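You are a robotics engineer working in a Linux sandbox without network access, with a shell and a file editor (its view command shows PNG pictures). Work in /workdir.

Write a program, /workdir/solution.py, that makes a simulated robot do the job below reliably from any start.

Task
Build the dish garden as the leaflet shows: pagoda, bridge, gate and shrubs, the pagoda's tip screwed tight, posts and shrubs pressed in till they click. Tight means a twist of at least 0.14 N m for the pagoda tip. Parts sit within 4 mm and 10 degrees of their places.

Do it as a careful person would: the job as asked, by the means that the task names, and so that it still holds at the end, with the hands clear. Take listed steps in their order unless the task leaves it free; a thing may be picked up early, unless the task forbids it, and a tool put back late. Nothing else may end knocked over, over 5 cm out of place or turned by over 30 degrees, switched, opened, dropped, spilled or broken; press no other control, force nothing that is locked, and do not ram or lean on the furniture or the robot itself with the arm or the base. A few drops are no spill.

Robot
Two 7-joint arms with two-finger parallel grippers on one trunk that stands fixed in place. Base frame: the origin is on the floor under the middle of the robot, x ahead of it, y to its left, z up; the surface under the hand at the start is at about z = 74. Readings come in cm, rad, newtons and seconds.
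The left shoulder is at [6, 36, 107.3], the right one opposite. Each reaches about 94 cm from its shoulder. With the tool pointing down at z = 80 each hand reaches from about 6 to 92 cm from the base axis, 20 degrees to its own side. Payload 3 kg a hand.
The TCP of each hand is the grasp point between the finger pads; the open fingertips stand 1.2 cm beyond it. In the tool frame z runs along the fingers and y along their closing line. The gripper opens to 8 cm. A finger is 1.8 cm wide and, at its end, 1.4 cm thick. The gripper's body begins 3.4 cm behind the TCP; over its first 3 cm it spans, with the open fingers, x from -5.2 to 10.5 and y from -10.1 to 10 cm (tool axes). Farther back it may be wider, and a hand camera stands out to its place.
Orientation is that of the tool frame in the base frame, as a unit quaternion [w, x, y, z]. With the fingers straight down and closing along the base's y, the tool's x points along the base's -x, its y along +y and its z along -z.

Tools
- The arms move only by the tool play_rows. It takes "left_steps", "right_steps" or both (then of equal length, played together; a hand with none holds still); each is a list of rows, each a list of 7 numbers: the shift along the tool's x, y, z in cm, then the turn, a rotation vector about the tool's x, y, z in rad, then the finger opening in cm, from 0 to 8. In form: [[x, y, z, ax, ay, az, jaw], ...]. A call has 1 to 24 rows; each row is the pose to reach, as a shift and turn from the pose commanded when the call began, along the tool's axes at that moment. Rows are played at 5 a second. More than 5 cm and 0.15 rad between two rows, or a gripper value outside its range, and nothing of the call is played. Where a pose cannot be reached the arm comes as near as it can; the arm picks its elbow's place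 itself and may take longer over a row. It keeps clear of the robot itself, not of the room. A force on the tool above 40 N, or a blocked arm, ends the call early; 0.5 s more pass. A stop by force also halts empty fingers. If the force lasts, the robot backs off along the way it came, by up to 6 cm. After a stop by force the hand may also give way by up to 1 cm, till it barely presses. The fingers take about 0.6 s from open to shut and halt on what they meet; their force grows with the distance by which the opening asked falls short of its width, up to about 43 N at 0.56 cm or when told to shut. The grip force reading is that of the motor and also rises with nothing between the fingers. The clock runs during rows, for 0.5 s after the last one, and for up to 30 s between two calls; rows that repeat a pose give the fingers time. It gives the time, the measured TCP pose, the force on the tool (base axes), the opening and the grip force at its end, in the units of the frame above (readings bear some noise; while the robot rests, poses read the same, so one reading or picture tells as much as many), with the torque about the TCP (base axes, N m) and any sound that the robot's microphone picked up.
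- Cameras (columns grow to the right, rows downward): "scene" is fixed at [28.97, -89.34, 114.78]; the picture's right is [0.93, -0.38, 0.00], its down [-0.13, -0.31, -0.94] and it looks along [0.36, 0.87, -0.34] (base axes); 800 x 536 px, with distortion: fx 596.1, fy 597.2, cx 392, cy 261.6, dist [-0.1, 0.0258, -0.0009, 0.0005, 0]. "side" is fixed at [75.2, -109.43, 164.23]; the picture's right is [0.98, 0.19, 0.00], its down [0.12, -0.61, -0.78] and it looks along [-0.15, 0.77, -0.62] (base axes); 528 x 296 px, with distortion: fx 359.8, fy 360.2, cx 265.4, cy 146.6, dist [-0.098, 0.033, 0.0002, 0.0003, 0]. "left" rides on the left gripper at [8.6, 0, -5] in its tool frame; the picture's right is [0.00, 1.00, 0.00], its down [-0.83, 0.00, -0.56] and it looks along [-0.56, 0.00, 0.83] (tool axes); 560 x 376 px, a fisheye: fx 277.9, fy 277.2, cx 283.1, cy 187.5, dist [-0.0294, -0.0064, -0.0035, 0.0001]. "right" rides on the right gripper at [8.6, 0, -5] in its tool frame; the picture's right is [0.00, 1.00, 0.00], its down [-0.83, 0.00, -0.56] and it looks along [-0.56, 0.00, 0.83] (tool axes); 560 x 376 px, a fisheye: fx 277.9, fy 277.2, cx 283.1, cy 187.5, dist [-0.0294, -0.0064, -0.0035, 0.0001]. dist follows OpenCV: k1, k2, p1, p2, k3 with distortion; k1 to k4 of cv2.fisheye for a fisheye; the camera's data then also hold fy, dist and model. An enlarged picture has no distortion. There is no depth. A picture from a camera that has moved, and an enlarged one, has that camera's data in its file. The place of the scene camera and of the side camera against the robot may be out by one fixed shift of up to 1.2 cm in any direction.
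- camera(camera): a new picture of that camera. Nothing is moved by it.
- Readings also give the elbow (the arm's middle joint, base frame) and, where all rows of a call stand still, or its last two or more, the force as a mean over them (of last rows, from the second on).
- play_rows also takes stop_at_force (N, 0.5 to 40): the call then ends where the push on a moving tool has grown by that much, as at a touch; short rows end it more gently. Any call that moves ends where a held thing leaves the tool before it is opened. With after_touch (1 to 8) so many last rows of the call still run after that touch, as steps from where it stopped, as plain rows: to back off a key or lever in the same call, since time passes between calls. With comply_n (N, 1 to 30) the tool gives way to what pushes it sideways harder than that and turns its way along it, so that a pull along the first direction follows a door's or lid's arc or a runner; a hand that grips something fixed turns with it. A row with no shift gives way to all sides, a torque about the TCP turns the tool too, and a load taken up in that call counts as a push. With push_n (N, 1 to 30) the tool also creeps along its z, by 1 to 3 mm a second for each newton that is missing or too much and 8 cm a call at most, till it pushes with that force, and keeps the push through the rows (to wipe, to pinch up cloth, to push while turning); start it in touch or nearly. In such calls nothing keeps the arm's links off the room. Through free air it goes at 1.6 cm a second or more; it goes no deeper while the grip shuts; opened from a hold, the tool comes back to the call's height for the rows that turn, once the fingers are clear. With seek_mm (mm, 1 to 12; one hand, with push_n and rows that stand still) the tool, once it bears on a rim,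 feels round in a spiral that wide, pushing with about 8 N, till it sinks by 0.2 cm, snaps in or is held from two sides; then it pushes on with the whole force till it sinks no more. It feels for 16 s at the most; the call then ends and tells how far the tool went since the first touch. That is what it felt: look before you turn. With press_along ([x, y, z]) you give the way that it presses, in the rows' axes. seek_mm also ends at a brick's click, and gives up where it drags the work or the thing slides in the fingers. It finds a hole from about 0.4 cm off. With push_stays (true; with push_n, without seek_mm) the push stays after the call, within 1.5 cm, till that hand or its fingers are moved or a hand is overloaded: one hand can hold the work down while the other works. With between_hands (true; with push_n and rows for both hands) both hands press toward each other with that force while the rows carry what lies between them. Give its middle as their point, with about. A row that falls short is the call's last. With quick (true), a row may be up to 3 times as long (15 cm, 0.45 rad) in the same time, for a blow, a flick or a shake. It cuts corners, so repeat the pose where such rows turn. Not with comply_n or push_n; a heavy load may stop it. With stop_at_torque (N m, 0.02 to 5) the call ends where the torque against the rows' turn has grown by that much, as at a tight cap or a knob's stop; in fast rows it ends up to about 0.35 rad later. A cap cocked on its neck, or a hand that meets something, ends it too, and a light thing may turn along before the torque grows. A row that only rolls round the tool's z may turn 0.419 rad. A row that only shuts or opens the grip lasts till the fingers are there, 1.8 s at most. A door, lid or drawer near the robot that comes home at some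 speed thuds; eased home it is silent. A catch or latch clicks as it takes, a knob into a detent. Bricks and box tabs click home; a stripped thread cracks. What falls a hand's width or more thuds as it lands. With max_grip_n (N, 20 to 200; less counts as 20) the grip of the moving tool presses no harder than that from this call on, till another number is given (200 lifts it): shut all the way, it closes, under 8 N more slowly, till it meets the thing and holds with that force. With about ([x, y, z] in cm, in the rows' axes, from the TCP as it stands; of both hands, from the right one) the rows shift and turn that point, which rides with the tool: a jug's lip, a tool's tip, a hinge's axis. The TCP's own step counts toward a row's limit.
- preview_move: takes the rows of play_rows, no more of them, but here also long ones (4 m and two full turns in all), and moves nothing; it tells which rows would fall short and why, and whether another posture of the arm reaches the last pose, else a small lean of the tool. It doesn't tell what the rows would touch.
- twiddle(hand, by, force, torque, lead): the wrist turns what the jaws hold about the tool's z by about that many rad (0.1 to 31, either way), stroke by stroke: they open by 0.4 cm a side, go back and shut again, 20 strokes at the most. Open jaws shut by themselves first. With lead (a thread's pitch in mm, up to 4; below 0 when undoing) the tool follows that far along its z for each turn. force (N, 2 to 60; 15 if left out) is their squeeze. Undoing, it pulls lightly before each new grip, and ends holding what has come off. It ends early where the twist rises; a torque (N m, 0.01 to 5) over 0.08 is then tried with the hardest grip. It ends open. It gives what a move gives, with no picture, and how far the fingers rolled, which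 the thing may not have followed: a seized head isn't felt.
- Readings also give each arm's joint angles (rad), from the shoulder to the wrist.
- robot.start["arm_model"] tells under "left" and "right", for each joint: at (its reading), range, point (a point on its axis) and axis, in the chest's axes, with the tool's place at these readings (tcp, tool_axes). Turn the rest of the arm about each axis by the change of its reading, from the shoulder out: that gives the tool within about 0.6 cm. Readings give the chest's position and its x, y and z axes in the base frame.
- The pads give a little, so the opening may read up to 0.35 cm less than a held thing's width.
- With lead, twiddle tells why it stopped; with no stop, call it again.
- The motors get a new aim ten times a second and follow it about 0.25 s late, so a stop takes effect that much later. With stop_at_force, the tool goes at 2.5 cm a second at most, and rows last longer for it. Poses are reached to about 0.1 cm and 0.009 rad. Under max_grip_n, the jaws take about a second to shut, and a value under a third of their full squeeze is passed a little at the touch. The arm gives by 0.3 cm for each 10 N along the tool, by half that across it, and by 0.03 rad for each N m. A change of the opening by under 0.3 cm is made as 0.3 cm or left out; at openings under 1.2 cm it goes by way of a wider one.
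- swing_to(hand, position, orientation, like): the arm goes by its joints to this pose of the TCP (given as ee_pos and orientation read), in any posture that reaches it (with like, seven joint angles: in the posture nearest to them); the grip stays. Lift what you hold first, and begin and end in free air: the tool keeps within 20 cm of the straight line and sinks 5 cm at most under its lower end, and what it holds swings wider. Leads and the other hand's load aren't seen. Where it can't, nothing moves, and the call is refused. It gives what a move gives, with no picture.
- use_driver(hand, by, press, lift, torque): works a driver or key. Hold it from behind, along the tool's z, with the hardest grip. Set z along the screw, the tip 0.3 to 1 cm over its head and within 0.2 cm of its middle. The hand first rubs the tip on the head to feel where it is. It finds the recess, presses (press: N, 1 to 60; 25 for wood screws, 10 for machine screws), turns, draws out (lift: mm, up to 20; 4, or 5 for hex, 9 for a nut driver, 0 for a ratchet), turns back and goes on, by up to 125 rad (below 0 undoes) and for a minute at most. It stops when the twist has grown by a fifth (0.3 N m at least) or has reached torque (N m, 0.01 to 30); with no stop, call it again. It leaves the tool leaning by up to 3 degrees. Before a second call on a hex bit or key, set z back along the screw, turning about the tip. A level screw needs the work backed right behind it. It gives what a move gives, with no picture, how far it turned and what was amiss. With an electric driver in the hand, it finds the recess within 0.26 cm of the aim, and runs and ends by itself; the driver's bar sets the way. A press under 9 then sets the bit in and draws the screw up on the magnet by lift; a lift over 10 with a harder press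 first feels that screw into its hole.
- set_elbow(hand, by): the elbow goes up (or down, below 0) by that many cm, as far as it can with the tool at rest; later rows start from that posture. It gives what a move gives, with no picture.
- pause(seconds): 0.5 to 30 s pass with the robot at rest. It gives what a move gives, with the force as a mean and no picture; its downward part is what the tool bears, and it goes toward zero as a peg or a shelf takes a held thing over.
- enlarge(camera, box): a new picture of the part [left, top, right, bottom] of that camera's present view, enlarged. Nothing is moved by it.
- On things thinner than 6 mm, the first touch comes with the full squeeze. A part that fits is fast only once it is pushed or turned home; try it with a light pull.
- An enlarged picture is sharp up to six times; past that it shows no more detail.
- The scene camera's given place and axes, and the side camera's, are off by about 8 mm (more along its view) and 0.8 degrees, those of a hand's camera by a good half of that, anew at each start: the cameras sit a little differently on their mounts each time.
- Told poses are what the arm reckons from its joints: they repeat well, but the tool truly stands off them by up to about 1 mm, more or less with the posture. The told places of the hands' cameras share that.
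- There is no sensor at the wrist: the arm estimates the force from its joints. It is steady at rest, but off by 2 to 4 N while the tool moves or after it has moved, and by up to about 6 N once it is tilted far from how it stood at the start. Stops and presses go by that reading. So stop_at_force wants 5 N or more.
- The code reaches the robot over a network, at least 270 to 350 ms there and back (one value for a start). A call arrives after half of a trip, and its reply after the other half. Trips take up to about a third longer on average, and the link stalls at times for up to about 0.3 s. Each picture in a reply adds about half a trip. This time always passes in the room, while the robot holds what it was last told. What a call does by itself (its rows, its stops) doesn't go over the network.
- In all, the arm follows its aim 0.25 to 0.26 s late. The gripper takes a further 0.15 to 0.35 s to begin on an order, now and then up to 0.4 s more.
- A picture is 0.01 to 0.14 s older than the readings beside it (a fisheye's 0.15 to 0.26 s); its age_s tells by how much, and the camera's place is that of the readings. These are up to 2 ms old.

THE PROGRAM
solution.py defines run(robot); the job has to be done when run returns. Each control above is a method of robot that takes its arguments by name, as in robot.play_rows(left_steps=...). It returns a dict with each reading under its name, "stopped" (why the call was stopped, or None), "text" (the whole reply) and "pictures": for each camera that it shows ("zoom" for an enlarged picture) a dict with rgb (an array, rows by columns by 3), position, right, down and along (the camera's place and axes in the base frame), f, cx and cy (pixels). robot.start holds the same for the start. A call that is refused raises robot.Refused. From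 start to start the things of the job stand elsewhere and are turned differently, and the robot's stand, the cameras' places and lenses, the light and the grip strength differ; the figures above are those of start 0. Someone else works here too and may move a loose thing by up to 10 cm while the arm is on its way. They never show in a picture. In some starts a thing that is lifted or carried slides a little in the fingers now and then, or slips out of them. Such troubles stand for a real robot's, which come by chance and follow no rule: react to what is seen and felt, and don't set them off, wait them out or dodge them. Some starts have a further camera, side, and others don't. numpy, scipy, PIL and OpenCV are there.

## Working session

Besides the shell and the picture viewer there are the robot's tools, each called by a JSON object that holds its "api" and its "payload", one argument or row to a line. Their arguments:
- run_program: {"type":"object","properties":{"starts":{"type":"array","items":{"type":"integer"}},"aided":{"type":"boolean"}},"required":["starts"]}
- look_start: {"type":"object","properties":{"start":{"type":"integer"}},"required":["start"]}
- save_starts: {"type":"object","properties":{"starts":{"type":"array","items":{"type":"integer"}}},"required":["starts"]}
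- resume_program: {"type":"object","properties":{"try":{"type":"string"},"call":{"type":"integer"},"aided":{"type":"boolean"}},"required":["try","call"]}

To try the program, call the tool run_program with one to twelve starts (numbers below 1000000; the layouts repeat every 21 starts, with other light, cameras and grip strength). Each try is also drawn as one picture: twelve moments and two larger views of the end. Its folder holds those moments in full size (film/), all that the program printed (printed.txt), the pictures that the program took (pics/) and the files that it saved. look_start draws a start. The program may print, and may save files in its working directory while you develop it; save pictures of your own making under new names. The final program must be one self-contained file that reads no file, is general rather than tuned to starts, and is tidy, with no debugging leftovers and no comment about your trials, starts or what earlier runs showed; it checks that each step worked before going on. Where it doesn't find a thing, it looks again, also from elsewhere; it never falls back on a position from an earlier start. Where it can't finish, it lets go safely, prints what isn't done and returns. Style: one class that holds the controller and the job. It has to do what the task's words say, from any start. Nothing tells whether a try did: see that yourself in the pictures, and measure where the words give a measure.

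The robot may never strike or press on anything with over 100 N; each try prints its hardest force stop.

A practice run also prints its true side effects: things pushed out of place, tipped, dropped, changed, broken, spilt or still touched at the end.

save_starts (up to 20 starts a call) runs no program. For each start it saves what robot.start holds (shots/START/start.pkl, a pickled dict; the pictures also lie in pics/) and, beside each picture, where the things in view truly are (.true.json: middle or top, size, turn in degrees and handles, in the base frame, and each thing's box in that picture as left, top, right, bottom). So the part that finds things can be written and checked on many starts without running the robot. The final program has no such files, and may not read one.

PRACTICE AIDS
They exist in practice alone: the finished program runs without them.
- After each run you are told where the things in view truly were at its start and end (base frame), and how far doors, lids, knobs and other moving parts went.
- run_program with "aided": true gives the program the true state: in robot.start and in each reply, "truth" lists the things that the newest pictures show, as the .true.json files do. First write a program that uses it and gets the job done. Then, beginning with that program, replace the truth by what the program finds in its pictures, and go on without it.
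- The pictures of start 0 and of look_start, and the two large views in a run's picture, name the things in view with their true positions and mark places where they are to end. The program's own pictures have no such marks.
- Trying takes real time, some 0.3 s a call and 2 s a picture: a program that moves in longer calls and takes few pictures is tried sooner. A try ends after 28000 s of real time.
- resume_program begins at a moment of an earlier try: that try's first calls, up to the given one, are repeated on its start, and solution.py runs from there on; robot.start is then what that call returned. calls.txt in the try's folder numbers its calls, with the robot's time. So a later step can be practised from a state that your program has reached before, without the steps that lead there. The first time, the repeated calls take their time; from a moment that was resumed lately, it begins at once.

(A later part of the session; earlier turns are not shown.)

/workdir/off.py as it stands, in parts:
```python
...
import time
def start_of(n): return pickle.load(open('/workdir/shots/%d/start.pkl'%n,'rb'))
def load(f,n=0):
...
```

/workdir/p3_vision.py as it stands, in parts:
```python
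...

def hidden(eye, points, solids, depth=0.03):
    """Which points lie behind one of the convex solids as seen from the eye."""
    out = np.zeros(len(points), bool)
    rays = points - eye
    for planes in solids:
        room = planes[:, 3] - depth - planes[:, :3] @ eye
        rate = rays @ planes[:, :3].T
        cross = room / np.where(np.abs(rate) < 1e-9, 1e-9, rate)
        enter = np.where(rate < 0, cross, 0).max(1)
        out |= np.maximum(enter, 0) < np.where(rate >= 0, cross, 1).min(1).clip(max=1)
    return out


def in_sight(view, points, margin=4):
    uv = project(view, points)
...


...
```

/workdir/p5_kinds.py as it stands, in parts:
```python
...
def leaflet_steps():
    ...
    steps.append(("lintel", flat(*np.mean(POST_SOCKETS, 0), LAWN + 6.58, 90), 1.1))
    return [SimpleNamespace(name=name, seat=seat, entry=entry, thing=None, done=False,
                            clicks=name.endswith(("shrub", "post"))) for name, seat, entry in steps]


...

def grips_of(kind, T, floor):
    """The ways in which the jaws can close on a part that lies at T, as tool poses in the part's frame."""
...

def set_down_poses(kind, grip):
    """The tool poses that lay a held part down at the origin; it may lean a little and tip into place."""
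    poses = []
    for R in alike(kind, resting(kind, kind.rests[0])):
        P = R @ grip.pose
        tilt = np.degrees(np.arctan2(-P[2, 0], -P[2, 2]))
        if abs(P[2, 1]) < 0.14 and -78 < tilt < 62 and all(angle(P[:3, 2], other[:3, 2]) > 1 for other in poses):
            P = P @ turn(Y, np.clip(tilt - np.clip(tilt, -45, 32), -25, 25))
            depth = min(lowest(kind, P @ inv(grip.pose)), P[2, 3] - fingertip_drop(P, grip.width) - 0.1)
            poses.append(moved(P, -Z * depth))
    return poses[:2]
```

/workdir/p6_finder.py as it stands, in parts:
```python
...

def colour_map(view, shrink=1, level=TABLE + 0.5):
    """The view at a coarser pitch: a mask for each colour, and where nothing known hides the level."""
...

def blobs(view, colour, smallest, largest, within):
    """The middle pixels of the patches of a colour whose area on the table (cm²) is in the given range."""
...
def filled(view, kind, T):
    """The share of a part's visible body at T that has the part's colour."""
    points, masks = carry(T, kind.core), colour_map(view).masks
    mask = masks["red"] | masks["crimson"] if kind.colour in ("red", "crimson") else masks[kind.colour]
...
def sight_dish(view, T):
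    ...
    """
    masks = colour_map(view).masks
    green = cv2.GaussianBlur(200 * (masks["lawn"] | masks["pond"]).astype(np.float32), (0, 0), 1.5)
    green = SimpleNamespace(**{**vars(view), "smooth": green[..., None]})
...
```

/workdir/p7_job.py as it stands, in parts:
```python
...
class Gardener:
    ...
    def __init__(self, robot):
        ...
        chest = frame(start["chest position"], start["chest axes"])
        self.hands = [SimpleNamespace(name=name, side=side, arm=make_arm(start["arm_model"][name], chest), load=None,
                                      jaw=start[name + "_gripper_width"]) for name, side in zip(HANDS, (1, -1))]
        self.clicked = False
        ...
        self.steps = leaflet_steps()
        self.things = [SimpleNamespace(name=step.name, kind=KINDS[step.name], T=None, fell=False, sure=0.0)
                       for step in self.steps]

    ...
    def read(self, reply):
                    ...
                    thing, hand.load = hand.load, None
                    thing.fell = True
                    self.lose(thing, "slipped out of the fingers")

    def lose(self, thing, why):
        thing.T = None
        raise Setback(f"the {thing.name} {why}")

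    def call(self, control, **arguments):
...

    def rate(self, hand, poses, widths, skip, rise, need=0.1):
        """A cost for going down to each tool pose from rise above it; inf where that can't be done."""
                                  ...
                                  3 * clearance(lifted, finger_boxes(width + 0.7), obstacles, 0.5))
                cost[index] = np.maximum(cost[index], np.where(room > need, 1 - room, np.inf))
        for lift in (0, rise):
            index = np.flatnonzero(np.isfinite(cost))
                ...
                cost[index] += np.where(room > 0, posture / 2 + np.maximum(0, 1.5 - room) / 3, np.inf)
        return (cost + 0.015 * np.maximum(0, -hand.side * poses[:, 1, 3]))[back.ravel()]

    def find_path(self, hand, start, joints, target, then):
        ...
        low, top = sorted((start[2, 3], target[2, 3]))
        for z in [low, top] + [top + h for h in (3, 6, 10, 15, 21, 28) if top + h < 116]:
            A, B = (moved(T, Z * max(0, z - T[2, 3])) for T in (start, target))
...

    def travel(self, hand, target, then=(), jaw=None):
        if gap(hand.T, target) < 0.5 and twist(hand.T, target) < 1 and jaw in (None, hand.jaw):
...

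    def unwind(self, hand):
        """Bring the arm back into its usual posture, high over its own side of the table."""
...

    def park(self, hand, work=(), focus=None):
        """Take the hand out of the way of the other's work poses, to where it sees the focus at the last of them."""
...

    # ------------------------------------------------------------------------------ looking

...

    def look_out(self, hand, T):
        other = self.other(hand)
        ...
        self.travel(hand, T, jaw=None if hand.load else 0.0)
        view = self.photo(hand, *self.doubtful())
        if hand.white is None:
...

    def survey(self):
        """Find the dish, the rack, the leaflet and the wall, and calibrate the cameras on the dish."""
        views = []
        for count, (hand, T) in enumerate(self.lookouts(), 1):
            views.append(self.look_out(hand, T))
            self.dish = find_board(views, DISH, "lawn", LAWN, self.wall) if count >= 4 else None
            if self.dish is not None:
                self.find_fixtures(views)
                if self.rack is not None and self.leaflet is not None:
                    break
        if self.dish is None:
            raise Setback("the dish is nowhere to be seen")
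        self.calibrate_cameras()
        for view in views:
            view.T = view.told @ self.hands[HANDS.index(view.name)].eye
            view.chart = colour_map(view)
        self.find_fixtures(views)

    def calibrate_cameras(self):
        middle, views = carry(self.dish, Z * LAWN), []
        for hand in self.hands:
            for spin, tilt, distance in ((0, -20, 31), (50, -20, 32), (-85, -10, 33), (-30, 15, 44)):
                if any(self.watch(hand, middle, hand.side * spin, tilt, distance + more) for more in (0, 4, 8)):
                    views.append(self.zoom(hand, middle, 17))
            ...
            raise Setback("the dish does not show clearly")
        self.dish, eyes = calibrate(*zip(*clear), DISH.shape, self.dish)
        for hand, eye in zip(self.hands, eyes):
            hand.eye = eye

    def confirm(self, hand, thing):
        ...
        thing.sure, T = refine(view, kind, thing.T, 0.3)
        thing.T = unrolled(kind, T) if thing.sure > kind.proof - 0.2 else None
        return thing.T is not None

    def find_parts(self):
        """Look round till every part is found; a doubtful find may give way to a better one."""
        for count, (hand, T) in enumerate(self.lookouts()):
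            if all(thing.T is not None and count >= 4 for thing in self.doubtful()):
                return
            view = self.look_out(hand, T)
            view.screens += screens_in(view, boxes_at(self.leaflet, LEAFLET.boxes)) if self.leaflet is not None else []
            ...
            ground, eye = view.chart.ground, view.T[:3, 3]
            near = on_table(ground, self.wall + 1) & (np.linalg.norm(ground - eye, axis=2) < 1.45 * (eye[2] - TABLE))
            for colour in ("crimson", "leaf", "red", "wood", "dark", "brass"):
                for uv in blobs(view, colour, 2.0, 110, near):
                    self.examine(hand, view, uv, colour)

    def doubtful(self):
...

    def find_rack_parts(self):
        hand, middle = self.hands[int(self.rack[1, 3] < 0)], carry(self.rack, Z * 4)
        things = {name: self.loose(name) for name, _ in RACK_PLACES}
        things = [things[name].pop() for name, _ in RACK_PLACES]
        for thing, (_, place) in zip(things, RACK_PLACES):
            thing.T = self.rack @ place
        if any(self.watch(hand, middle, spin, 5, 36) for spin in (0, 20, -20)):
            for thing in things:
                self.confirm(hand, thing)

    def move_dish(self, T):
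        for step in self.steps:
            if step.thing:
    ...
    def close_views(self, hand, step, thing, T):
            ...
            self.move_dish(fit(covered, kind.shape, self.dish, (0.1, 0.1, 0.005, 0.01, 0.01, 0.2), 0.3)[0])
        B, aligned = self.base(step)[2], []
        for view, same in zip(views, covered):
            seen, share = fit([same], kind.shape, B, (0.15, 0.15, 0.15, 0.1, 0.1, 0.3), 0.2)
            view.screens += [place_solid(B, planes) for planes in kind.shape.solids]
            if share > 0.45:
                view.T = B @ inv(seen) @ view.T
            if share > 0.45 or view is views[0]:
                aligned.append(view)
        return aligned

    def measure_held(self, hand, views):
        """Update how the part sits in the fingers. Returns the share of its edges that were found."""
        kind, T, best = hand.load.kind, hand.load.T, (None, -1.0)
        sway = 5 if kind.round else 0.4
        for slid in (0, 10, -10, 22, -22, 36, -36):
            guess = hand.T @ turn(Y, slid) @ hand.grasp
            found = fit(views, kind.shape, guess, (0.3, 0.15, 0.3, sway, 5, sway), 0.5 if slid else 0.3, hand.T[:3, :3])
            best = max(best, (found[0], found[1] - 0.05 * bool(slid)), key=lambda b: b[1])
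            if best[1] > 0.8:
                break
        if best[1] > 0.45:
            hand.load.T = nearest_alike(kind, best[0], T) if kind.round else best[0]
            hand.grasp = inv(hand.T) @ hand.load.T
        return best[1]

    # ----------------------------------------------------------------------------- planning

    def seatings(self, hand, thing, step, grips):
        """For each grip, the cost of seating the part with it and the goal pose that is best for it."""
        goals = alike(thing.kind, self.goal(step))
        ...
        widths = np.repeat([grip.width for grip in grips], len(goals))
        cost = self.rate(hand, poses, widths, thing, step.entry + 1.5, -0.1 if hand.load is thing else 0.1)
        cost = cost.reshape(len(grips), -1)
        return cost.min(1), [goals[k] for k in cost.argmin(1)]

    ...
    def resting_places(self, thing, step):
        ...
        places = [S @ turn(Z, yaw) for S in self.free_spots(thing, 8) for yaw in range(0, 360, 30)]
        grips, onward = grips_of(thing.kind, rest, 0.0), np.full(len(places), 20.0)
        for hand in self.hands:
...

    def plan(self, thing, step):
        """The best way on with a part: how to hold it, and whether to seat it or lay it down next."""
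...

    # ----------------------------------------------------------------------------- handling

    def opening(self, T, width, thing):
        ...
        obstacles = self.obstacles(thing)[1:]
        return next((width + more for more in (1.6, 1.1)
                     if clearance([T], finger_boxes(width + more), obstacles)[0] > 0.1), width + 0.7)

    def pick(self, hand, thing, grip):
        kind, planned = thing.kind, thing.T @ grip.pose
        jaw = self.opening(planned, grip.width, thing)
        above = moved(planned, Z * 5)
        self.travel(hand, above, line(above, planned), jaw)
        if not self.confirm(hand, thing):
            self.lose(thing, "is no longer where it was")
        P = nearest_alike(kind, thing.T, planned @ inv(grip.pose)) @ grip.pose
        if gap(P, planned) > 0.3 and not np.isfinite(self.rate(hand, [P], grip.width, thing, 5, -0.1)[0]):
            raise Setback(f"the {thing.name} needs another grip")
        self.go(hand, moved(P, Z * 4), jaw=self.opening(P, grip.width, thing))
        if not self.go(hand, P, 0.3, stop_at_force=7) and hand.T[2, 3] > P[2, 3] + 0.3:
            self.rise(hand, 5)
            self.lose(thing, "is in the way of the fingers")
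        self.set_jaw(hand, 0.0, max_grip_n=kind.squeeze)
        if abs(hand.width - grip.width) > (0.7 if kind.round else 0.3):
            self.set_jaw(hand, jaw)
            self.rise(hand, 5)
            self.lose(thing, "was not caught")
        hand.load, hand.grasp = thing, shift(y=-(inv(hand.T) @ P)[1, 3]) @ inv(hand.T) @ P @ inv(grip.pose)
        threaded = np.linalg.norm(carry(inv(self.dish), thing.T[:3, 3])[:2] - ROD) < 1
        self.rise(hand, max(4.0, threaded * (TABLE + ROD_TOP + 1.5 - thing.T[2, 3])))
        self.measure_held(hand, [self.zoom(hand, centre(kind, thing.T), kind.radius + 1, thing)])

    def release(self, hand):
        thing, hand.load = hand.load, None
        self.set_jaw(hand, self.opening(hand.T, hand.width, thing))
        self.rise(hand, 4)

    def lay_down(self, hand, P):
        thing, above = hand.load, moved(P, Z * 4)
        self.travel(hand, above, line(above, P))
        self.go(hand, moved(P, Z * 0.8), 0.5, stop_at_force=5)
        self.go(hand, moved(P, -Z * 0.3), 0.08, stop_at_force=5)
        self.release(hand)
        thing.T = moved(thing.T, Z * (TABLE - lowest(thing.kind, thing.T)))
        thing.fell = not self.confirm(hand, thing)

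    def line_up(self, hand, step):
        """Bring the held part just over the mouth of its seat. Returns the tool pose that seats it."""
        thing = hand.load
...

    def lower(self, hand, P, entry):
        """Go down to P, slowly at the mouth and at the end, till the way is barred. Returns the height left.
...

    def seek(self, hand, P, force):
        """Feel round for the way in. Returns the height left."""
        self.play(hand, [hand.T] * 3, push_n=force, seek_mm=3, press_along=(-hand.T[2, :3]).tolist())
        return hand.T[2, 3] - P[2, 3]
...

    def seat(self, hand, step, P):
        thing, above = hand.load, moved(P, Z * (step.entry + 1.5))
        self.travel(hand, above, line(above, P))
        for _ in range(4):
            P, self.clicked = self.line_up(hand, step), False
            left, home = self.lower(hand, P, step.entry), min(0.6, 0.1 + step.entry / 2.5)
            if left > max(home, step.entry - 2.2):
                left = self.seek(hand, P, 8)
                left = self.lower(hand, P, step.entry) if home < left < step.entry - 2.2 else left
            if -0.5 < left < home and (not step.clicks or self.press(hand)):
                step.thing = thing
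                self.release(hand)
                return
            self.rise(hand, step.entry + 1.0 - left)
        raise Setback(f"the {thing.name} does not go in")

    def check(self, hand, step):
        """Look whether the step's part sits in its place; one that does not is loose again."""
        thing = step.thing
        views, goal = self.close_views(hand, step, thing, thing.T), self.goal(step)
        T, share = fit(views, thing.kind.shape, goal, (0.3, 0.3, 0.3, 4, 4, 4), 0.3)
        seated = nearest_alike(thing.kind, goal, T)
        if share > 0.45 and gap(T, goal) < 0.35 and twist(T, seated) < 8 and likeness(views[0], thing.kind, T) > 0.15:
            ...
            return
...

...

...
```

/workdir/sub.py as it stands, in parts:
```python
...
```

```bash
cd /workdir && cat > /tmp/e2.py <<'E'
import sys;sys.path.insert(0,'/workdir')
from sub import *
f='p6_finder.py'
between(f,"def colour_map(","def blobs(",'''def colour_masks(image, white):
    logs = np.log((image + 4) / (white + 4))
    red, blue, light = logs[..., 0] - logs[..., 1], logs[..., 2] - logs[..., 1], logs.mean(2)
    neutral = np.maximum(np.abs(red), np.abs(blue)) < 0.1
    shade = light - ndimage.maximum_filter(np.where(neutral, light, -1).clip(-0.35, 0.1), image.shape[0] // 4)
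    crimson = (red > 0.8) & (blue > 0.01)
    return {"red": (red > 0.47) & ~crimson, "crimson": crimson,
            "leaf": (red < -0.25) & (blue < -0.72), "pond": (red < -0.45) & (blue > 0.15),
            "lawn": (red < -0.17) & (blue < -0.25), "brass": (np.abs(red - 0.19) < 0.3) & (blue < -0.56),
            "wood": (np.abs(red - 0.3) < 0.17) & (np.abs(blue + 0.41) < 0.16),
            "dark": (np.abs(red - 0.14) < 0.21) & (np.abs(blue + 0.09) < 0.17)
            & (shade < np.where(np.minimum(red, -blue) > 0.07, -0.25, -0.42))}


def colour_map(view, shrink=1, level=TABLE + 0.5):
    """The view at a coarser pitch: a mask for each colour, and where nothing known hides the level."""
    image = cv2.resize(view.smooth, None, fx=1 / shrink, fy=1 / shrink, interpolation=cv2.INTER_AREA)
    pixels = (np.stack(np.meshgrid(*map(np.arange, image.shape[1::-1])), -1) + 0.5) * shrink - 0.5
    ground = on_level(view, pixels, level)
    covered = hidden(view.T[:3, 3], ground[::2, ::2].reshape(-1, 3), view.screens, -0.15)
    free = ~covered.reshape(ground[::2, ::2].shape[:2]).repeat(2, 0).repeat(2, 1)[:len(image), :image.shape[1]]
    return SimpleNamespace(masks=colour_masks(image, view.white), free=free, shrink=shrink, pixels=pixels, ground=ground)


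''')
sub(f,"points, masks = carry(T, kind.core), colour_map(view).masks","points, masks = carry(T, kind.core), colour_masks(view.smooth, view.white)")
sub(f,"    masks = colour_map(view).masks\n","    masks = colour_masks(view.smooth, view.white)\n")
f='p3_vision.py'
between(f,"def hidden(","def in_sight(",'''def hidden(eye, points, solids, depth=0.03):
    """Which points lie behind one of the convex solids as seen from the eye."""
    out = np.zeros(len(points), bool)
    rays = (points - eye).T
    for planes in solids:
        room = planes[:, 3] - depth - planes[:, :3] @ eye
        rate = planes[:, :3] @ rays
        cross = room[:, None] / np.where(np.abs(rate) < 1e-9, 1e-9, rate)
        out |= np.where(rate < 0, cross, 0).max(0, initial=0) < np.where(rate >= 0, cross, 1).min(0, initial=1)
    return out


''')
f='p5_kinds.py'
between(f,"def grips_of(","def set_down_poses(",'''def grips_across(kind, T, floor, closing, width, point, cost, firm):
    """Grips that close along one line on a part at T, from both sides and with every tilt."""
    grips = []
    for side, tilt in itertools.product((-1, 1), TILTS):
        P = pose(point)
        across = unit(np.cross(side * closing, -Z))
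        P[:3, :3] = np.c_[across, side * closing, np.cross(across, side * closing)] @ turn(Y, -tilt)[:3, :3]
        P[2, 3] = max(P[2, 3], floor + 0.1 + fingertip_drop(P, width))
        grips.append(SimpleNamespace(pose=inv(T) @ P, width=width, cost=cost + 0.005 * abs(tilt), firm=firm))
    poses = [grip.pose for grip in grips]
    fingers = clearance(poses, finger_boxes(width + 0.5), kind.boxes, 0.2) + (not firm) * 0.3
    return [g for g, a, b in zip(grips, fingers, clearance(poses, body_boxes(), kind.boxes, 0.3)) if a > 0 and b > 0.1]


def firm_grips(kind, T, floor):
    """The ways in which the jaws can take a part at T by its holds, as tool poses in the part's frame."""
    upright = abs(T[2, 2]) > 0.95
    spins = [turn(Z, a) for a in range(0, 180, 360 // kind.turns)] if upright or not kind.round else [UPRIGHT]
    grips = []
    for (index, (axis, width, point)), spin in itertools.product(enumerate(kind.holds), spins):
        closing = (T @ spin)[:3, :3] @ axis
        if abs(closing[2]) < 0.45 and (axis[2] < 1 or spin is spins[0]):
            grips += grips_across(kind, T, floor, closing, width, carry(T @ spin, point), 0.15 * min(index, 2), True)
    return grips


def rough_grips(kind, T, floor):
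    """Pinches across the middle of a part from any side; they serve to move it to a better place."""
    middle, grips = carry(T, kind.core.mean(0)), []
    body = carry(T, np.r_[kind.core, kind.hull]) - middle
    for azimuth in range(0, 180, 15):
        closing, sideways = turn(Z, azimuth)[:2, :3]
        span = body[np.abs(body @ sideways) < 1.0] @ closing
        if np.ptp(span) < 6.9:
            point = middle + closing * (span.max() + span.min()) / 2
            grips += grips_across(kind, T, floor, closing, round(np.ptp(span) + 0.3, 1), point, 3 + np.ptp(span) / 2, False)
    return grips


''')
s=open('/workdir/p5_kinds.py').read();s=s[:s.index("def set_down_poses(")]+'''def set_down_poses(kind, grip):
    """The tool poses that lay a held part down at the origin, and whether it will then lie as it should.

    It may lean a little and tip into place.
    """
    poses = []
    for R in alike(kind, resting(kind, kind.rests[0])):
        P = R @ grip.pose
        tilt = np.degrees(np.arctan2(-P[2, 0], -P[2, 2]))
        if abs(P[2, 1]) < 0.14 and -78 < tilt < 62 and all(angle(P[:3, 2], other[:3, 2]) > 8 for other in poses):
            poses.append(P @ turn(Y, np.clip(tilt - np.clip(tilt, -45, 32), -25, 25)))
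    return [moved(P, -Z * min(lowest(kind, P @ inv(grip.pose)), P[2, 3] - fingertip_drop(P, grip.width) - 0.1))
            for P in poses[:2] or [tool_at((0, 0, 0), 0, tilt) for tilt in (0, -30)]], bool(poses)


def meeting_poses(give, take, spots):
    """Poses of a part in mid-air in which its grips give and take come from the left and the right."""
    T = swing(give[:3, 2] - take[:3, 2], -Y) @ pose(-(give + take)[:3, 3] / 2)
    return [flat(*spot, yaw) @ turn(Y, roll) @ T for spot in spots for yaw in (0, 25, -25) for roll in range(0, 360, 24)]


'''
open('/workdir/p5_kinds.py','w').write(s)

f='p7_job.py'
sub(f,"""T=None, fell=False, sure=0.0)
                       for step in self.steps]""","""T=None, last=None, fell=False, sure=0.0,
                                       moves=0) for step in self.steps]
        self.surveyed, self.shunned = False, []""")
sub(f,"""                    thing.fell = True
                    self.lose(thing, "slipped out of the fingers")

    def lose(self, thing, why):
        thing.T = None
        raise Setback(f"the {thing.name} {why}")
""","""                    self.lose(thing, "slipped out of the fingers", fell=True)

    def lose(self, thing, why, fell=False):
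        thing.last, thing.T, thing.fell = centre(thing.kind, thing.T), None, thing.fell or fell
        raise Setback(f"the {thing.name} {why}")
""")
sub(f,"def rate(self, hand, poses, widths, skip, rise, need=0.1):","def rate(self, hand, poses, widths, skip, rise):")
sub(f,"""                cost[index] = np.maximum(cost[index], np.where(room > need, 1 - room, np.inf))
""","""                cost[index] = np.maximum(cost[index], np.interp(room, (-0.15, 0.1, 1), (8, 0.9, 0), left=np.inf))
""")
sub(f,"""        return (cost + 0.015 *""","""        for name, T in self.shunned:
            cost += 1.5 * (name == hand.name) * (np.abs((poses - T) * [12, 12, 12, 1]).max((1, 2)) < 2.2)
        return (cost + 0.015 *""")
sub(f,"""        for z in [low, top] + [top + h for h in (3, 6, 10, 15, 21, 28) if top + h < 116]:""","""        for z in [low, (low + top) / 2, top] + [top + h for h in (3, 6, 10, 15, 21, 28) if top + h < 116]:""")
between(f,"    def travel(self","    def unwind(",'''    def way(self, hand, target, then=()):
        """A clear path to the target, by way of a high spot if need be, or None."""
        path = self.find_path(hand, hand.T, hand.joints, target, then)[0]
        for x, y, z in ((52, 24, 104), (44, 34, 110), (62, 30, 108)):
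            if path is None:
                hub = tool_at((x, hand.side * y, z))
                first, joints = self.find_path(hand, hand.T, hand.joints, hub, ())
                second = first and self.find_path(hand, hub, joints, target, then)[0]
                path = second and first + second
        return path

    def withdraw(self, hand):
        """Take a hand back to its own side, if there is a way."""
        self.play(hand, self.way(hand, tool_at((42, hand.side * 40, 110))) or [])

    def travel(self, hand, target, then=(), jaw=None):
        if gap(hand.T, target) < 0.5 and twist(hand.T, target) < 1 and jaw in (None, hand.jaw):
            return
        hand.jaw = hand.jaw if jaw is None else jaw
        path, other = self.way(hand, target, then), self.other(hand)
        if path is None and not other.load:
            self.withdraw(other)
            path = self.way(hand, target, then)
        if path is None:
            self.unwind(hand)
            path = self.way(hand, target, then)
        if path is None or not self.play(hand, path + [target]):
            self.shunned += [(hand.name, T) for T in [target, *then[-1:]]]
            raise Setback(f"the {hand.name} hand did not get to its place")

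''')
between(f,"    def park(self","    # ------------------------------------------------------------------------------ looking",'''    def aimed(self, hand, point, spin, tilt, distance):
        """The tool pose from which the hand's camera looks at a point."""
        T = tool_at((0, 0, 0), spin, tilt)
        return moved(T, point - carry(T @ hand.mount, Z * distance))

    def park(self, hand, work, focus):
        """Take the hand out of the way of the other's work poses, to see the focus from another side than that one."""
        other = self.other(hand)
        busy = [self.arm_boxes(other, T) for T in work]
        spots = [hand.T] + [self.aimed(hand, focus, hand.side * spin, tilt, distance) for spin in range(-140, 41, 20)
                            for tilt in (8, 30) for distance in (38, 52)]
        joints, posture = natural(hand.arm, spots)
        obstacles = sum(busy, self.obstacles(other.load))
        room = np.minimum(clearance(spots, body_boxes() + finger_boxes(0), obstacles, 6),
                          clearance(forearm_poses(hand.arm, joints), FOREARM, obstacles, 6))
        cost = np.where(room > 2, (6 - room) / 4 + posture / 3, np.inf)
        solids = [box_solid(*b) for b in self.thing_boxes(other.load) + busy[-1]]
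        sight = focus + np.r_[oblong(2, 2, 0.3), oblong(2, 2, 2)]
        own = unit(focus - (work[-1] @ other.mount)[:3, 3])
        for k in np.flatnonzero(np.isfinite(cost)):
            eye = spots[k] @ hand.mount
            toward = focus - eye[:3, 3]
            cost[k] += (2 * hidden(eye[:3, 3], sight, solids).mean() - 2 * np.linalg.norm(np.cross(own, unit(toward)))
                        + 0.01 * np.linalg.norm(toward) + 3 * (angle(toward, eye[:3, 2]) > 20) + 0.25 * (k > 0)
                        + 0.01 * max(0, 15 - hand.side * spots[k][1, 3]))
        hand.jaw = 0.0
        for k in np.argsort(cost)[:5]:
            path = k and np.isfinite(cost[k]) and self.way(hand, spots[k])
            if (k == 0 and np.isfinite(cost[0])) or (path and self.play(hand, path + [spots[k]])):
                return
        self.withdraw(hand)

    def make_room(self, hand, T):
        """Withdraw the other hand if it is in the way of this one's pose T."""
        if clearance([np.eye(4)], self.arm_boxes(hand, T), self.arm_boxes(self.other(hand)), 7)[0] < 5:
            self.withdraw(self.other(hand))

    def watch(self, hand, point, spin, tilt, distance):
        """Point the hand's camera at a point, if the arm can. Returns whether it did."""
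        T = self.aimed(hand, point, spin, tilt, distance)
        if self.rate(hand, [T], 0.0, None, 2)[0] > 4:
            return False
        self.make_room(hand, T)
        self.travel(hand, T, jaw=0.0)
        return True

''')
between(f,"    def look_out(self","        view = self.photo(",'''    def lookouts_near(self, point):
        """Poses from which the hand cameras see what lies round a point, from up to three sides."""
        spots = []
        for spin, tilt in ((0, -20), (-80, -10), (70, -10)):
            options = [(hand, self.aimed(hand, np.r_[point[:2], TABLE], hand.side * (spin + more), tilt, distance))
                       for hand in self.hands for more in (0, -25) for distance in (33, 40)]
            costs = [self.rate(hand, [T], 0.0, None, 2)[0] for hand, T in options]
            spots += [options[np.argmin(costs)]] if min(costs) < 4 else []
        return spots

    def look_out(self, hand, T):
        self.make_room(hand, T)
        self.travel(hand, T, jaw=0.0)
''')
between(f,"    def survey(self","    def calibrate_cameras(",'''    def survey(self):
        """Find the dish, the rack, the leaflet and the wall, and calibrate the cameras on the dish."""
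        views, dish = [], None
        for count, (hand, T) in enumerate(self.lookouts(), 1):
            views.append(self.look_out(hand, T))
            dish = find_board(views, DISH, "lawn", LAWN, self.wall) if count >= 4 else None
            if dish is not None:
                self.move_dish(dish)
                self.find_fixtures(views)
                if self.rack is not None and self.leaflet is not None:
                    break
        if dish is None:
            raise Setback("the dish is nowhere to be seen")
        self.calibrate_cameras()
        for view in views:
            view.T = view.told @ self.hands[HANDS.index(view.name)].eye
            view.chart = colour_map(view)
        self.find_fixtures(views)
        if self.rack is not None:
            self.find_rack_parts()
        self.surveyed = True

''')
sub(f,"""        self.dish, eyes = calibrate(*zip(*clear), DISH.shape, self.dish)
""","""        dish, eyes = calibrate(*zip(*clear), DISH.shape, self.dish)
        self.move_dish(dish)
""")
sub(f,"""        thing.T = unrolled(kind, T) if thing.sure > kind.proof - 0.2 else None
        return thing.T is not None
""","""        if thing.sure > kind.proof - 0.2:
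            thing.T = unrolled(kind, T)
        return thing.sure > kind.proof - 0.2
""")
sub(f,"""        for count, (hand, T) in enumerate(self.lookouts()):
            if all(thing.T is not None and count >= 4 for thing in self.doubtful()):
                return
""","""        near = [spot for thing in self.doubtful() if thing.last is not None for spot in self.lookouts_near(thing.last)]
        for count, (hand, T) in enumerate(near + self.lookouts()):
            if all(thing.T is not None and count >= 4 for thing in self.doubtful()):
                return
""")
sub(f,"""            near = on_table(ground""","""            within = on_table(ground""")
sub(f,"""110, near):
                    self.examine(hand, view, uv, colour)
""","""110, within):
                    self.examine(hand, view, uv, colour)
        for thing in self.doubtful():
            thing.fell = True
""")
between(f,"    def find_rack_parts(","    def move_dish(",'''    def find_rack_parts(self):
        """Look at the rack's holders for the parts that are not yet known."""
        hand, middle = self.hands[int(self.rack[1, 3] < 0)], carry(self.rack, Z * 4)
        if any(self.watch(hand, middle, spin, 5, 36) for spin in (0, 20, -20)):
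            for name, place in RACK_PLACES:
                twins, T = self.loose(name), self.rack @ place
                missing = [thing for thing in twins if thing.T is None]
                if missing and all(thing.T is None or gap(thing.T, T) > 1.5 for thing in twins):
                    missing[0].T = T
                    missing[0].T = missing[0].T if self.confirm(hand, missing[0]) else None

''')
between(f,"        B, aligned = self.base(step)[2], []","    # ----------------------------------------------------------------------------- planning",'''        B, aligned = self.base(step)[2], []
        for view, same in zip(views, covered):
            seen = fit([same], kind.shape, B, (0.15, 0.15, 0.15, 0.1, 0.1, 0.3), 0.2)[0]
            view.screens += [place_solid(B, planes) for planes in kind.shape.solids]
            if evidence([same], kind.shape, seen) > 0.1:
                view.T = B @ inv(seen) @ view.T
                aligned.append(view)
        if not aligned:
            self.surveyed = False
            raise Setback(f"the place for the {thing.name} does not show where it was")
        return views if aligned[0] is views[1] else aligned

    def measure_held(self, hand, views):
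        """Update how the part sits in the fingers. Returns whether the views show it."""
        kind, T, axes = hand.load.kind, hand.load.T, hand.T[:3, :3]
        sway = 5 if kind.round else 0.4 if hand.firm else 8
        near = [moved(T, axes @ by) for by in 0.25 * np.array([0 * X, X, -X, Z, -Z])]
        slid = [moved(hand.T @ turn(Y, a) @ hand.grasp, -Z * down) for a in (0, 8, -8, 17, -17, 27, -27, 38, -38)
                for down in (0, 0.5, 1.1)]
        found = best_fit(views, kind.shape, near, (0.2, 0.12, 0.2, sway, 4, sway), 0.3, axes)
        if evidence(views, kind.shape, found) < 0.3:
            found = best_fit(views, kind.shape, [found] + slid, (0.25, 0.12, 0.25, sway, 5, sway), 0.3, axes)
        shown = evidence(views, kind.shape, found) > 0.12
        if shown:
            hand.load.T = nearest_alike(kind, found, T) if kind.round else found
            hand.grasp = inv(hand.T) @ hand.load.T
        return shown

''')
sub(f,"""        cost = self.rate(hand, poses, widths, thing, step.entry + 1.5, -0.1 if hand.load is thing else 0.1)
        cost = cost.reshape(len(grips), -1)
        return cost.min(1),""","""        cost = self.rate(hand, poses, widths, thing, step.entry + 1.5).reshape(len(grips), -1)
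        return np.where([grip.firm for grip in grips], cost.min(1), np.inf),""")
sub(f,"grips, onward = grips_of(thing.kind, rest, 0.0), np.full(len(places), 20.0)","grips, onward = firm_grips(thing.kind, rest, 0.0), np.full(len(places), 12.0)")
between(f,"    def plan(self","    # ----------------------------------------------------------------------------- handling",'''    def plan_seat(self, thing, step, hand, grips, cost):
        onward, goals = self.seatings(hand, thing, step, grips)
        k = np.argmin(cost + onward)
        yield SimpleNamespace(cost=cost[k] + onward[k], hand=hand, grip=grips[k], then="seat", T=goals[k] @ grips[k].pose)

    def plan_rest(self, thing, step, hand, grips, cost):
        places, onward = self.resting_places(thing, step)
        for k in np.argsort(cost)[:10] if places else ():
            poses, tidy = set_down_poses(thing.kind, grips[k])
            for P in poses:
                total = (2 + thing.moves + cost[k] + (onward if tidy else 12 + onward / 10)
                         + self.rate(hand, [S @ P for S in places], grips[k].width, thing, 5))
                yield SimpleNamespace(cost=total.min(), hand=hand, grip=grips[k], then="rest", T=places[total.argmin()] @ P)

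    def plan_hand_over(self, thing, step, hand, grips, cost):
        taker, takes, pairs = self.other(hand), firm_grips(thing.kind, UPRIGHT, -9.0), []
        onward = np.minimum(self.seatings(taker, thing, step, takes)[0], 5) + [take.cost for take in takes]
        poses, widths = np.array([take.pose for take in takes]), np.array([take.width for take in takes])
        for grip, start in zip(grips, cost):
            own = boxes_at(grip.pose, body_boxes() + finger_boxes(grip.width) + finger_boxes(grip.width + 1))
            for width in np.unique(widths) if grip.firm else ():
                index = np.flatnonzero(widths == width)
                room = np.minimum(clearance(poses[index], body_boxes(), own, 3) / 3,
                                  2 * clearance(poses[index], finger_boxes(width) + finger_boxes(width + 1.2), own, 0.5))
                pairs += [(start + onward[k] + 3 * (1 - r), grip, takes[k]) for k, r in zip(index, room) if r > 0.2]
        spots = [(x, y, z) for x, y, z in ((46, 0, 92), (52, 0, 100), (44, 0, 104))]
        for start, grip, take in sorted(pairs, key=lambda pair: pair[0])[:8]:
            places = meeting_poses(*(grip.pose, take.pose)[::hand.side], spots)
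            total = 3 + thing.moves + start + sum(self.rate(h, [T @ g.pose for T in places], g.width, thing, 2)
                                                  for h, g in ((hand, grip), (taker, take)))
            yield SimpleNamespace(cost=total.min(), hand=hand, grip=grip, then="hand over", take=take,
                                  T=places[total.argmin()] @ grip.pose)

    def starts(self, thing):
        """For each hand that holds or can take the part: the hand, its grips and their costs."""
        for hand in self.hands:
            if hand.load is thing:
                return [(hand, [SimpleNamespace(pose=inv(hand.grasp), width=hand.width, firm=hand.firm)], np.zeros(1))]
        floor, starts = lowest(thing.kind, thing.T), []
        grips = firm_grips(thing.kind, thing.T, floor) + rough_grips(thing.kind, thing.T, floor)
        for hand in self.hands if grips else ():
            cost = self.rate(hand, [thing.T @ g.pose for g in grips], [g.width for g in grips], thing, 5)
            index = np.flatnonzero(np.isfinite(cost))
            if len(index):
                starts.append((hand, [grips[k] for k in index], np.array([cost[k] + grips[k].cost for k in index])))
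        return starts

    def plan(self, thing, step):
        """The best way on with a part: how to hold it, and whether to seat it, lay it down or hand it over next."""
        starts, best = self.starts(thing), SimpleNamespace(cost=np.inf)
        for planner, least in ((self.plan_seat, 0), (self.plan_rest, 2.5), (self.plan_hand_over, 6)):
            for start in starts if best.cost > least else ():
                best = min([best, *planner(thing, step, *start)], key=lambda plan: plan.cost)
        return best

''')
between(f,"    def pick(self","    def release(",'''    def pick(self, hand, thing, grip):
        kind, planned = thing.kind, thing.T @ grip.pose
        jaw = self.opening(planned, grip.width, thing)
        above = moved(planned, Z * 5)
        self.travel(hand, above, line(above, planned), jaw)
        if not self.confirm(hand, thing):
            self.lose(thing, "is no longer where it was")
        P = nearest_alike(kind, thing.T, planned @ inv(grip.pose)) @ grip.pose
        if gap(P, planned) > 0.3 and self.rate(hand, [P], grip.width, thing, 5)[0] > 4:
            raise Setback(f"the {thing.name} needs another grip")
        self.go(hand, moved(P, Z * 4), jaw=self.opening(P, grip.width, thing))
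        arrived = self.go(hand, P, 0.3, stop_at_force=7) or self.go(hand, P, 0.3, stop_at_force=8)
        if (arrived or gap(hand.T, P) < 0.3) and self.close_on(hand, thing, grip):
            threaded = np.linalg.norm(carry(inv(self.dish), thing.T[:3, 3])[:2] - ROD) < 1
            self.rise(hand, max(4.0, threaded * (TABLE + ROD_TOP + 1.5 - thing.T[2, 3])))
            self.measure_held(hand, [self.zoom(hand, centre(kind, thing.T), kind.radius + 1, thing)])
        else:
            self.rise(hand, 5)
            self.shunned.append((hand.name, planned))
            self.lose(thing, "was not caught", fell=True)

    def close_on(self, hand, thing, grip):
        """Shut the jaws on a part. Returns whether they hold it as meant; if not, they open again."""
        jaw, slack = hand.jaw, 0.7 if thing.kind.round else 0.3
        self.set_jaw(hand, 0.0, max_grip_n=thing.kind.squeeze)
        if hand.width < 0.3 or (grip.firm and abs(hand.width - grip.width) > slack):
            self.set_jaw(hand, jaw)
            return False
        hand.load, hand.firm, hand.grasp = thing, grip.firm, inv(hand.T) @ thing.T
        hand.grasp = shift(y=-(hand.grasp @ grip.pose)[1, 3]) @ hand.grasp
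        return True

    def hand_over(self, giver, P, take):
        taker, thing, back = self.other(giver), giver.load, shift(z=-7)
        self.travel(giver, P, line(P, P @ back))
        P = thing.T @ take.pose
        self.travel(taker, P @ back, line(P @ back, P), take.width + 1.2)
        point, radius = centre(thing.kind, thing.T), thing.kind.radius + 1
        self.measure_held(giver, [self.zoom(hand, point, radius, thing) for hand in self.hands])
        P = thing.T @ take.pose
        self.go(taker, P @ shift(z=-5))
        arrived = self.go(taker, P, 0.3, stop_at_force=7) or self.go(taker, P, 0.3, stop_at_force=8)
        if not (arrived and self.close_on(taker, thing, take)):
            self.go(taker, taker.T @ back, 1.5)
            self.shunned.append((giver.name, giver.T))
            raise Setback(f"the {thing.name} was not handed over")
        giver.load, thing.moves = None, thing.moves + 1
        self.set_jaw(giver, giver.width + 1.0)
        self.go(giver, giver.T @ back, 1.0)
        self.measure_held(taker, [self.zoom(taker, point, radius, thing)])

''')
sub(f,"""        return next((width + more for more in (1.6, 1.1)
                     if clearance([T], finger_boxes(width + more), obstacles)[0] > 0.1), width + 0.7)""","""        return min(8.0, next((width + more for more in (1.6, 1.1)
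                              if clearance([T], finger_boxes(width + more), obstacles)[0] > 0.1), width + 0.7))""")
sub(f,"""        thing.fell = not self.confirm(hand, thing)
""","""        thing.moves += 1
        if not self.confirm(hand, thing):
            self.lose(thing, "did not stay as it was put down", fell=True)
""")
between(f,"    def line_up(","    def lower(",'''    def line_up(self, hand, step, aside):
        """Bring the held part just over the mouth of its seat, or aside of it. Returns the tool pose that seats it."""
        thing = hand.load
        for _ in range(3):
            if not self.measure_held(hand, self.close_views(hand, step, thing, thing.T)):
                hand.firm = False
                raise Setback(f"the {thing.name} does not show clearly in the fingers")
            P = nearest_alike(thing.kind, self.goal(step) @ shift(*aside), thing.T) @ inv(hand.grasp)
            off = np.linalg.norm((P - hand.T)[:2, 3]) + twist(P, hand.T) / 15
            if off > 1 and not np.isfinite(self.rate(hand, [P], hand.width, thing, step.entry + 1.5)[0]):
                raise Setback(f"the {thing.name} has turned in the fingers")
            self.settle(hand, moved(P, Z * (step.entry + 0.5)))
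            if off < 0.4:
                break
        return P

''')
sub(f,"seek_mm=3,","seek_mm=2.5,")
sub(f,"""    def seek(self, hand, P, force):""","""    def seek(self, hand, P):""")
sub(f,"push_n=force,","push_n=8,")
between(f,"    def seat(self","    def tighten(",'''    def seat(self, hand, step, P):
        """Put the held part into its place. A long part would turn in the fingers if it felt its way in."""
        thing, above = hand.load, moved(P, Z * (step.entry + 1.5))
        self.travel(hand, above, line(above, P))
        self.park(self.other(hand), [P, above], thing.T[:3, 3] - Z)
        long = thing.kind.turns == 2
        for count, aside in enumerate(((0, 0), (0, 0), (0.14, 0), (-0.14, 0), (0, 0.09), (0, -0.09))):
            P, self.clicked = self.line_up(hand, step, aside), False
            left, home = self.lower(hand, P, step.entry), 0.38 if long else 0.55
            if left > max(home, 0 if count else step.entry - 2.2) and (count > 4 or not long):
                left = self.seek(hand, P)
                left = self.lower(hand, P, step.entry) if home < left < step.entry - 2.2 else left
            if -0.5 < left < home and (not step.clicks or self.press(hand)):
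                step.thing, step.hand = thing, hand
                self.release(hand)
                return
            self.rise(hand, step.entry + 1.0 - left)
        self.shunned.append((hand.name, P))
        raise Setback(f"the {thing.name} does not go in")

    def inspect(self, hand, step, thing):
        """The pose in which the cameras show a part on or just over its seat, or None."""
        kind = thing.kind
        views, goal = self.close_views(hand, step, thing, self.goal(step)), self.goal(step)
        tipped = [goal @ shift(x) @ turn(Y, a * np.sign(x)) @ shift(-x) for x in (-2.3, 2.3) for a in (7, 15)]
        T = best_fit(views, kind.shape, [goal] + tipped * (kind.turns == 2), (0.3, 0.3, 0.3, 4, 4, 4), 0.3)
        colour = max(filled(view, kind, T) for view in views)
        return T if colour > 0.2 and evidence(views, kind.shape, T) > (0.08 if step.clicks and colour > 0.7 else 0.16) else None

    def sits(self, step, T):
        kind, goal = KINDS[step.name], self.goal(step)
        off = centre(kind, T) - centre(kind, goal)
        return np.linalg.norm(off[:2]) < 0.35 and -0.5 < off[2] < 0.3 and twist(T, nearest_alike(kind, goal, T)) < 7

    def check(self, hand, step):
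        """Look, from other sides if need be, whether the step's part sits; one that does not is loose again."""
        thing, seen = step.thing, None
        for spin in (None, 0, -70, 50):
            point = centre(thing.kind, self.goal(step))
            if spin is not None:
                if not any(self.watch(hand, point, hand.side * spin, 15, distance) for distance in (22, 28, 34)):
                    continue
                self.park(self.other(hand), [hand.T], point)
            T = self.inspect(hand, step, thing)
            if T is not None and self.sits(step, T):
                thing.T = T if step.name == "deck" else self.goal(step)
                return
            seen = seen if T is None else T
        step.thing = None
        if seen is None:
            self.lose(thing, "is not in its place", fell=True)
        thing.T = seen
        raise Setback(f"the {thing.name} does not sit well")

''')
sub(f,"""        self.park(self.other(hand), [P], thing.T[:3, 3])""","""        self.park(self.other(hand), [P, moved(P, Z * 4)], thing.T[:3, 3])""")
s=open('/workdir/p7_job.py').read();s=s[:s.index("    def advance(self")]+'''    def recover(self, step):
        """Look for the missing parts; one that was lost right over its seat may have dropped into it."""
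        goal = self.goal(step)
        for thing in self.loose(step.name):
            if thing.T is None and thing.last is not None and np.linalg.norm((thing.last - goal[:3, 3])[:2]) < 1.5:
                if not (step.clicks or step.tried_seat):
                    step.thing, step.hand, step.tried_seat, thing.T = thing, self.hands[int(goal[1, 3] < 0)], True, goal
                    return
        self.find_parts()

    def advance(self, step):
        """One more move toward the end of a step."""
        held = [hand.load for hand in self.hands if hand.load]
        if not self.surveyed:
            return self.survey()
        if step.thing:
            self.check(step.hand, step)
            if step.name == "tip":
                self.check(self.tighten(step), step)
            step.done = True
            return
        if not held and any(thing.T is None for thing in self.things):
            self.recover(step)
            if step.thing:
                return
        things = held or [thing for thing in self.loose(step.name) if thing.T is not None]
        plans = [(self.plan(thing, step), thing) for thing in things]
        plan, thing = min(plans, key=lambda p: p[0].cost, default=(None, None))
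        if plan is None or not np.isfinite(plan.cost):
            self.surveyed = bool(plans)
            raise Setback(f"the {step.name} can't be " + ("reached" if plans else "found"))
        hand, lift = plan.hand, Z * (step.entry + 0.5)
        work = [moved(thing.T @ plan.grip.pose, Z * z) for z in (0, 6)] * (not held) + [plan.T]
        if plan.then == "seat":
            self.park(self.other(hand), work + [moved(plan.T, lift)], self.goal(step)[:3, 3] + lift)
        for T in work * (plan.then != "seat"):
            self.make_room(hand, T)
        if not held:
            self.pick(hand, thing, plan.grip)
        elif plan.then == "seat":
            self.seat(hand, step, plan.T)
        elif plan.then == "rest":
            self.lay_down(hand, plan.T)
        else:
            self.hand_over(hand, plan.T, plan.take)

    def clear_hands(self):
        """Put down what is still held, and take both hands away from the garden."""
        for hand in self.hands:
            if hand.load:
                step = next(step for step in self.steps if not step.done)
                plans = self.plan_rest(hand.load, step, *self.starts(hand.load)[0])
                self.lay_down(hand, min(plans, key=lambda plan: plan.cost).T)
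        for hand in self.hands:
            self.withdraw(hand)

    def attempt(self, action, *arguments):
        try:
            action(*arguments)
            return True
        except Setback as setback:
            print(f"Trying again: {setback}.")
            return False

    def build(self):
        for step in self.steps:
            for _ in range(24):
                if not step.done:
                    self.attempt(self.advance, step)
            if not step.done:
                break
        any(self.attempt(self.clear_hands) for _ in range(3))
        left = [step.name for step in self.steps if not step.done]
        print("Not done: " + ", ".join(left) if left else "The dish garden is built.")


def run(robot):
    Gardener(robot).build()
'''
open('/workdir/p7_job.py','w').write(s)
sub('p5_kinds.py',"thing=None, done=False,\n","thing=None, hand=None, done=False, tried_seat=False,\n")
sub('p7_job.py',"""load=None,
                                      jaw=""","""load=None,
                                      firm=True, jaw=""")
E
python3 /tmp/e2.py && cat > t10.py <<'E'
from off import *
for f in ['runs/034_start1/s0370_adv.pk']+[sorted(glob.glob('runs/034_start%d/s*_adv.pk'%s))[-1] for s in (2,4)]+['runs/033_start0/s0102_adv.pk']:
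    g=load(f);s=next(s for s in g.steps if not s.done)
    for t in g.loose(s.name):
        t0=time.time();p=g.plan(t,s);print(f[5:],t.name,t.T[:3,3],'tilt %.0f'%angle(t.T[:3,2],Z),'cost %.2f'%p.cost,*((p.hand.name,p.grip.width,p.grip.firm,tl(t.T@p.grip.pose),p.then,tl(p.T),p.T[:3,3]) if np.isfinite(p.cost) else ()),'%.1fs'%(time.time()-t0))
E
python3 t10.py
```

```text
034_start1/s0370_adv.pk red shrub [52.814 18.184 78.935] tilt 180 cost 6.73 left 1.2 True -0/90 hand over 90/90 [ 52.     1.45 100.  ] 8.0s
034_start2/s0227_adv.pk tip [ 67.402 -15.815  75.076] tilt 90 cost 8.12 right 3.4 False 0/-75 rest 0/92 [ 67.451 -27.467  75.3  ] 3.7s
034_start4/s0204_adv.pk tip [ 90.986 -25.137  75.076] tilt 90 cost 8.03 right 3.1 False 37/-45 rest 32/-165 [ 61.206 -30.451  75.654] 1.4s
033_start0/s0102_adv.pk large roof [ 90.134 -35.293  74.   ] tilt 0 cost 9.19 right 5.8 True -48/-175 seat -48/-89 [ 72.338 -10.959  82.264] 2.1s
```

```bash
cd /workdir && cat > t11.py <<'E'
from off import *
rng=np.random.default_rng(int(sys.argv[1]))
for i,name in [(0,'plinth'),(1,'large roof'),(4,'small storey'),(5,'small roof'),(6,'tip'),(7,'deck'),(8,'railing'),(11,'green shrub'),(13,'post'),(15,'lintel')]:
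  for r,rest in enumerate(KINDS[name].rests):
    if r==0 and name not in('railing','post'): continue
    g=load('runs/034_start1/s0302_adv.pk');s=g.steps[i];t=s.thing or g.loose(name)[0]
    for q in g.steps[i:]:
        if q.thing and q.thing is not t: q.thing.T=None
        q.thing=None
    while 1:
        T=flat(rng.uniform(40,88),rng.uniform(-50,50),TABLE,rng.uniform(0,360))@resting(t.kind,rest)
        if clearance([T],t.kind.boxes,g.obstacles(t)[1:])[0]>1.5: break
    t.T=unrolled(t.kind,T);t0=time.time();p=g.plan(t,s)
    print('%-12s'%name,r,np.round(T[:2,3]),'cost %.2f'%p.cost,*((p.hand.name,p.grip.width,p.grip.firm,tl(t.T@p.grip.pose),p.then,np.round(p.T[:3,3]),'z',np.round(p.T[:3,2],1)) if np.isfinite(p.cost) else ()),*(('take w',p.take.width,np.round((p.T@inv(p.grip.pose)@p.take.pose)[:3,2],1)) if hasattr(p,'take') else ()),'%.1fs'%(time.time()-t0))
E
python3 t11.py 0
```

```text
plinth       1 [ 69. -23.] cost 7.60 right 4.8 True 0/165 hand over [52. -1. 99.] z [ 0.   1.  -0.3] take w 3.6 [ 0.  -1.  -0.3] 3.0s
plinth       2 [39. 32.] cost 1.81 left 3.6 True 28/-149 seat [ 73. -11.  81.] z [-0.  -0.9 -0.5] 0.4s
plinth       3 [ 81. -47.] cost 6.59 right 4.8 True -15/-173 hand over [ 52.  -1. 100.] z [-0.4  0.8 -0.4] take w 3.6 [-0.4 -0.8 -0.4] 3.0s
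large roof   1 [49. 37.] cost 1.32 right 5.8 True 28/-15 seat [ 73. -11.  82.] z [ 0.   0.9 -0.5] 0.3s
large roof   2 [46. 17.] cost 12.43 right 5.8 True -15/-53 hand over [ 52.  -0. 100.] z [-0.1  1.  -0.1] take w 5.8 [-0.1 -1.  -0.1] 5.6s
small storey 1 [44. 34.] cost 1.84 left 2.3 True -28/77 seat [ 73. -11.  88.] z [-0.  -0.9 -0.5] 0.5s
small storey 2 [51. 38.] cost 8.23 left 2.3 True -42/-21 hand over [ 52.   1. 100.] z [-0.4 -0.9 -0.2] take w 2.3 [-0.4  0.9 -0.2] 6.0s
small roof   1 [ 57. -35.] cost 1.11 right 3.6 True 0/18 seat [ 73. -11.  89.] z [ 0.  1. -0.] 0.5s
small roof   2 [ 78. -27.] cost 7.48 right 3.6 True 15/-19 hand over [ 52.  -0. 100.] z [-0.2  1.  -0.1] take w 3.6 [-0.2 -1.  -0.1] 3.1s
tip          1 [ 59. -30.] cost 0.23 right 2.1 True -15/-33 seat [ 73. -11.  92.] z [-0.2 -0.1 -1. ] 0.7s
tip          2 [51. 43.] cost 3.47 left 2.1 True -15/49 rest [41. 11. 76.] z [-0.2  0.4 -0.9] 1.8s
deck         1 [46. 14.] cost 14.39 left 2.4 True -15/26 rest [50. 36. 78.] z [-0.5  0.  -0.9] 4.4s
deck         2 [61. 45.] cost 6.18 left 5.0 True -28/0 hand over [ 54.   1. 100.] z [-0.2 -1.  -0.1] take w 5.0 [-0.2  1.  -0.1] 3.3s
railing      0 [ 87. -39.] cost 6.71 right 4.1 True 28/-82 hand over [ 52.  -2. 100.] z [-0.5  0.8 -0.4] take w 0.5 [-0.5 -0.8 -0.4] 1.8s
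railing      1 [47. 47.] cost 0.39 left 0.5 True -28/40 seat [67. -2. 81.] z [ 0.  -0.5 -0.9] 0.2s
green shrub  1 [43. 24.] cost 3.01 left 3.8 True -53/139 seat [75.  7. 80.] z [-0.2 -0.7 -0.7] 4.3s
green shrub  2 [41. 22.] cost 3.73 left 3.8 True -42/9 rest [50. 35. 76.] z [-0.  -0.5 -0.8] 4.2s
post         0 [40. 33.] cost 0.54 left 1.5 True -42/-24 seat [69.  8. 82.] z [-0.5 -0.5 -0.7] 1.1s
lintel       1 [59. 42.] cost 8.15 left 1.4 True -15/164 hand over [ 51.   1. 102.] z [-0.6 -0.7 -0.4] take w 2.0 [-0.6  0.7 -0.4] 3.4s
```

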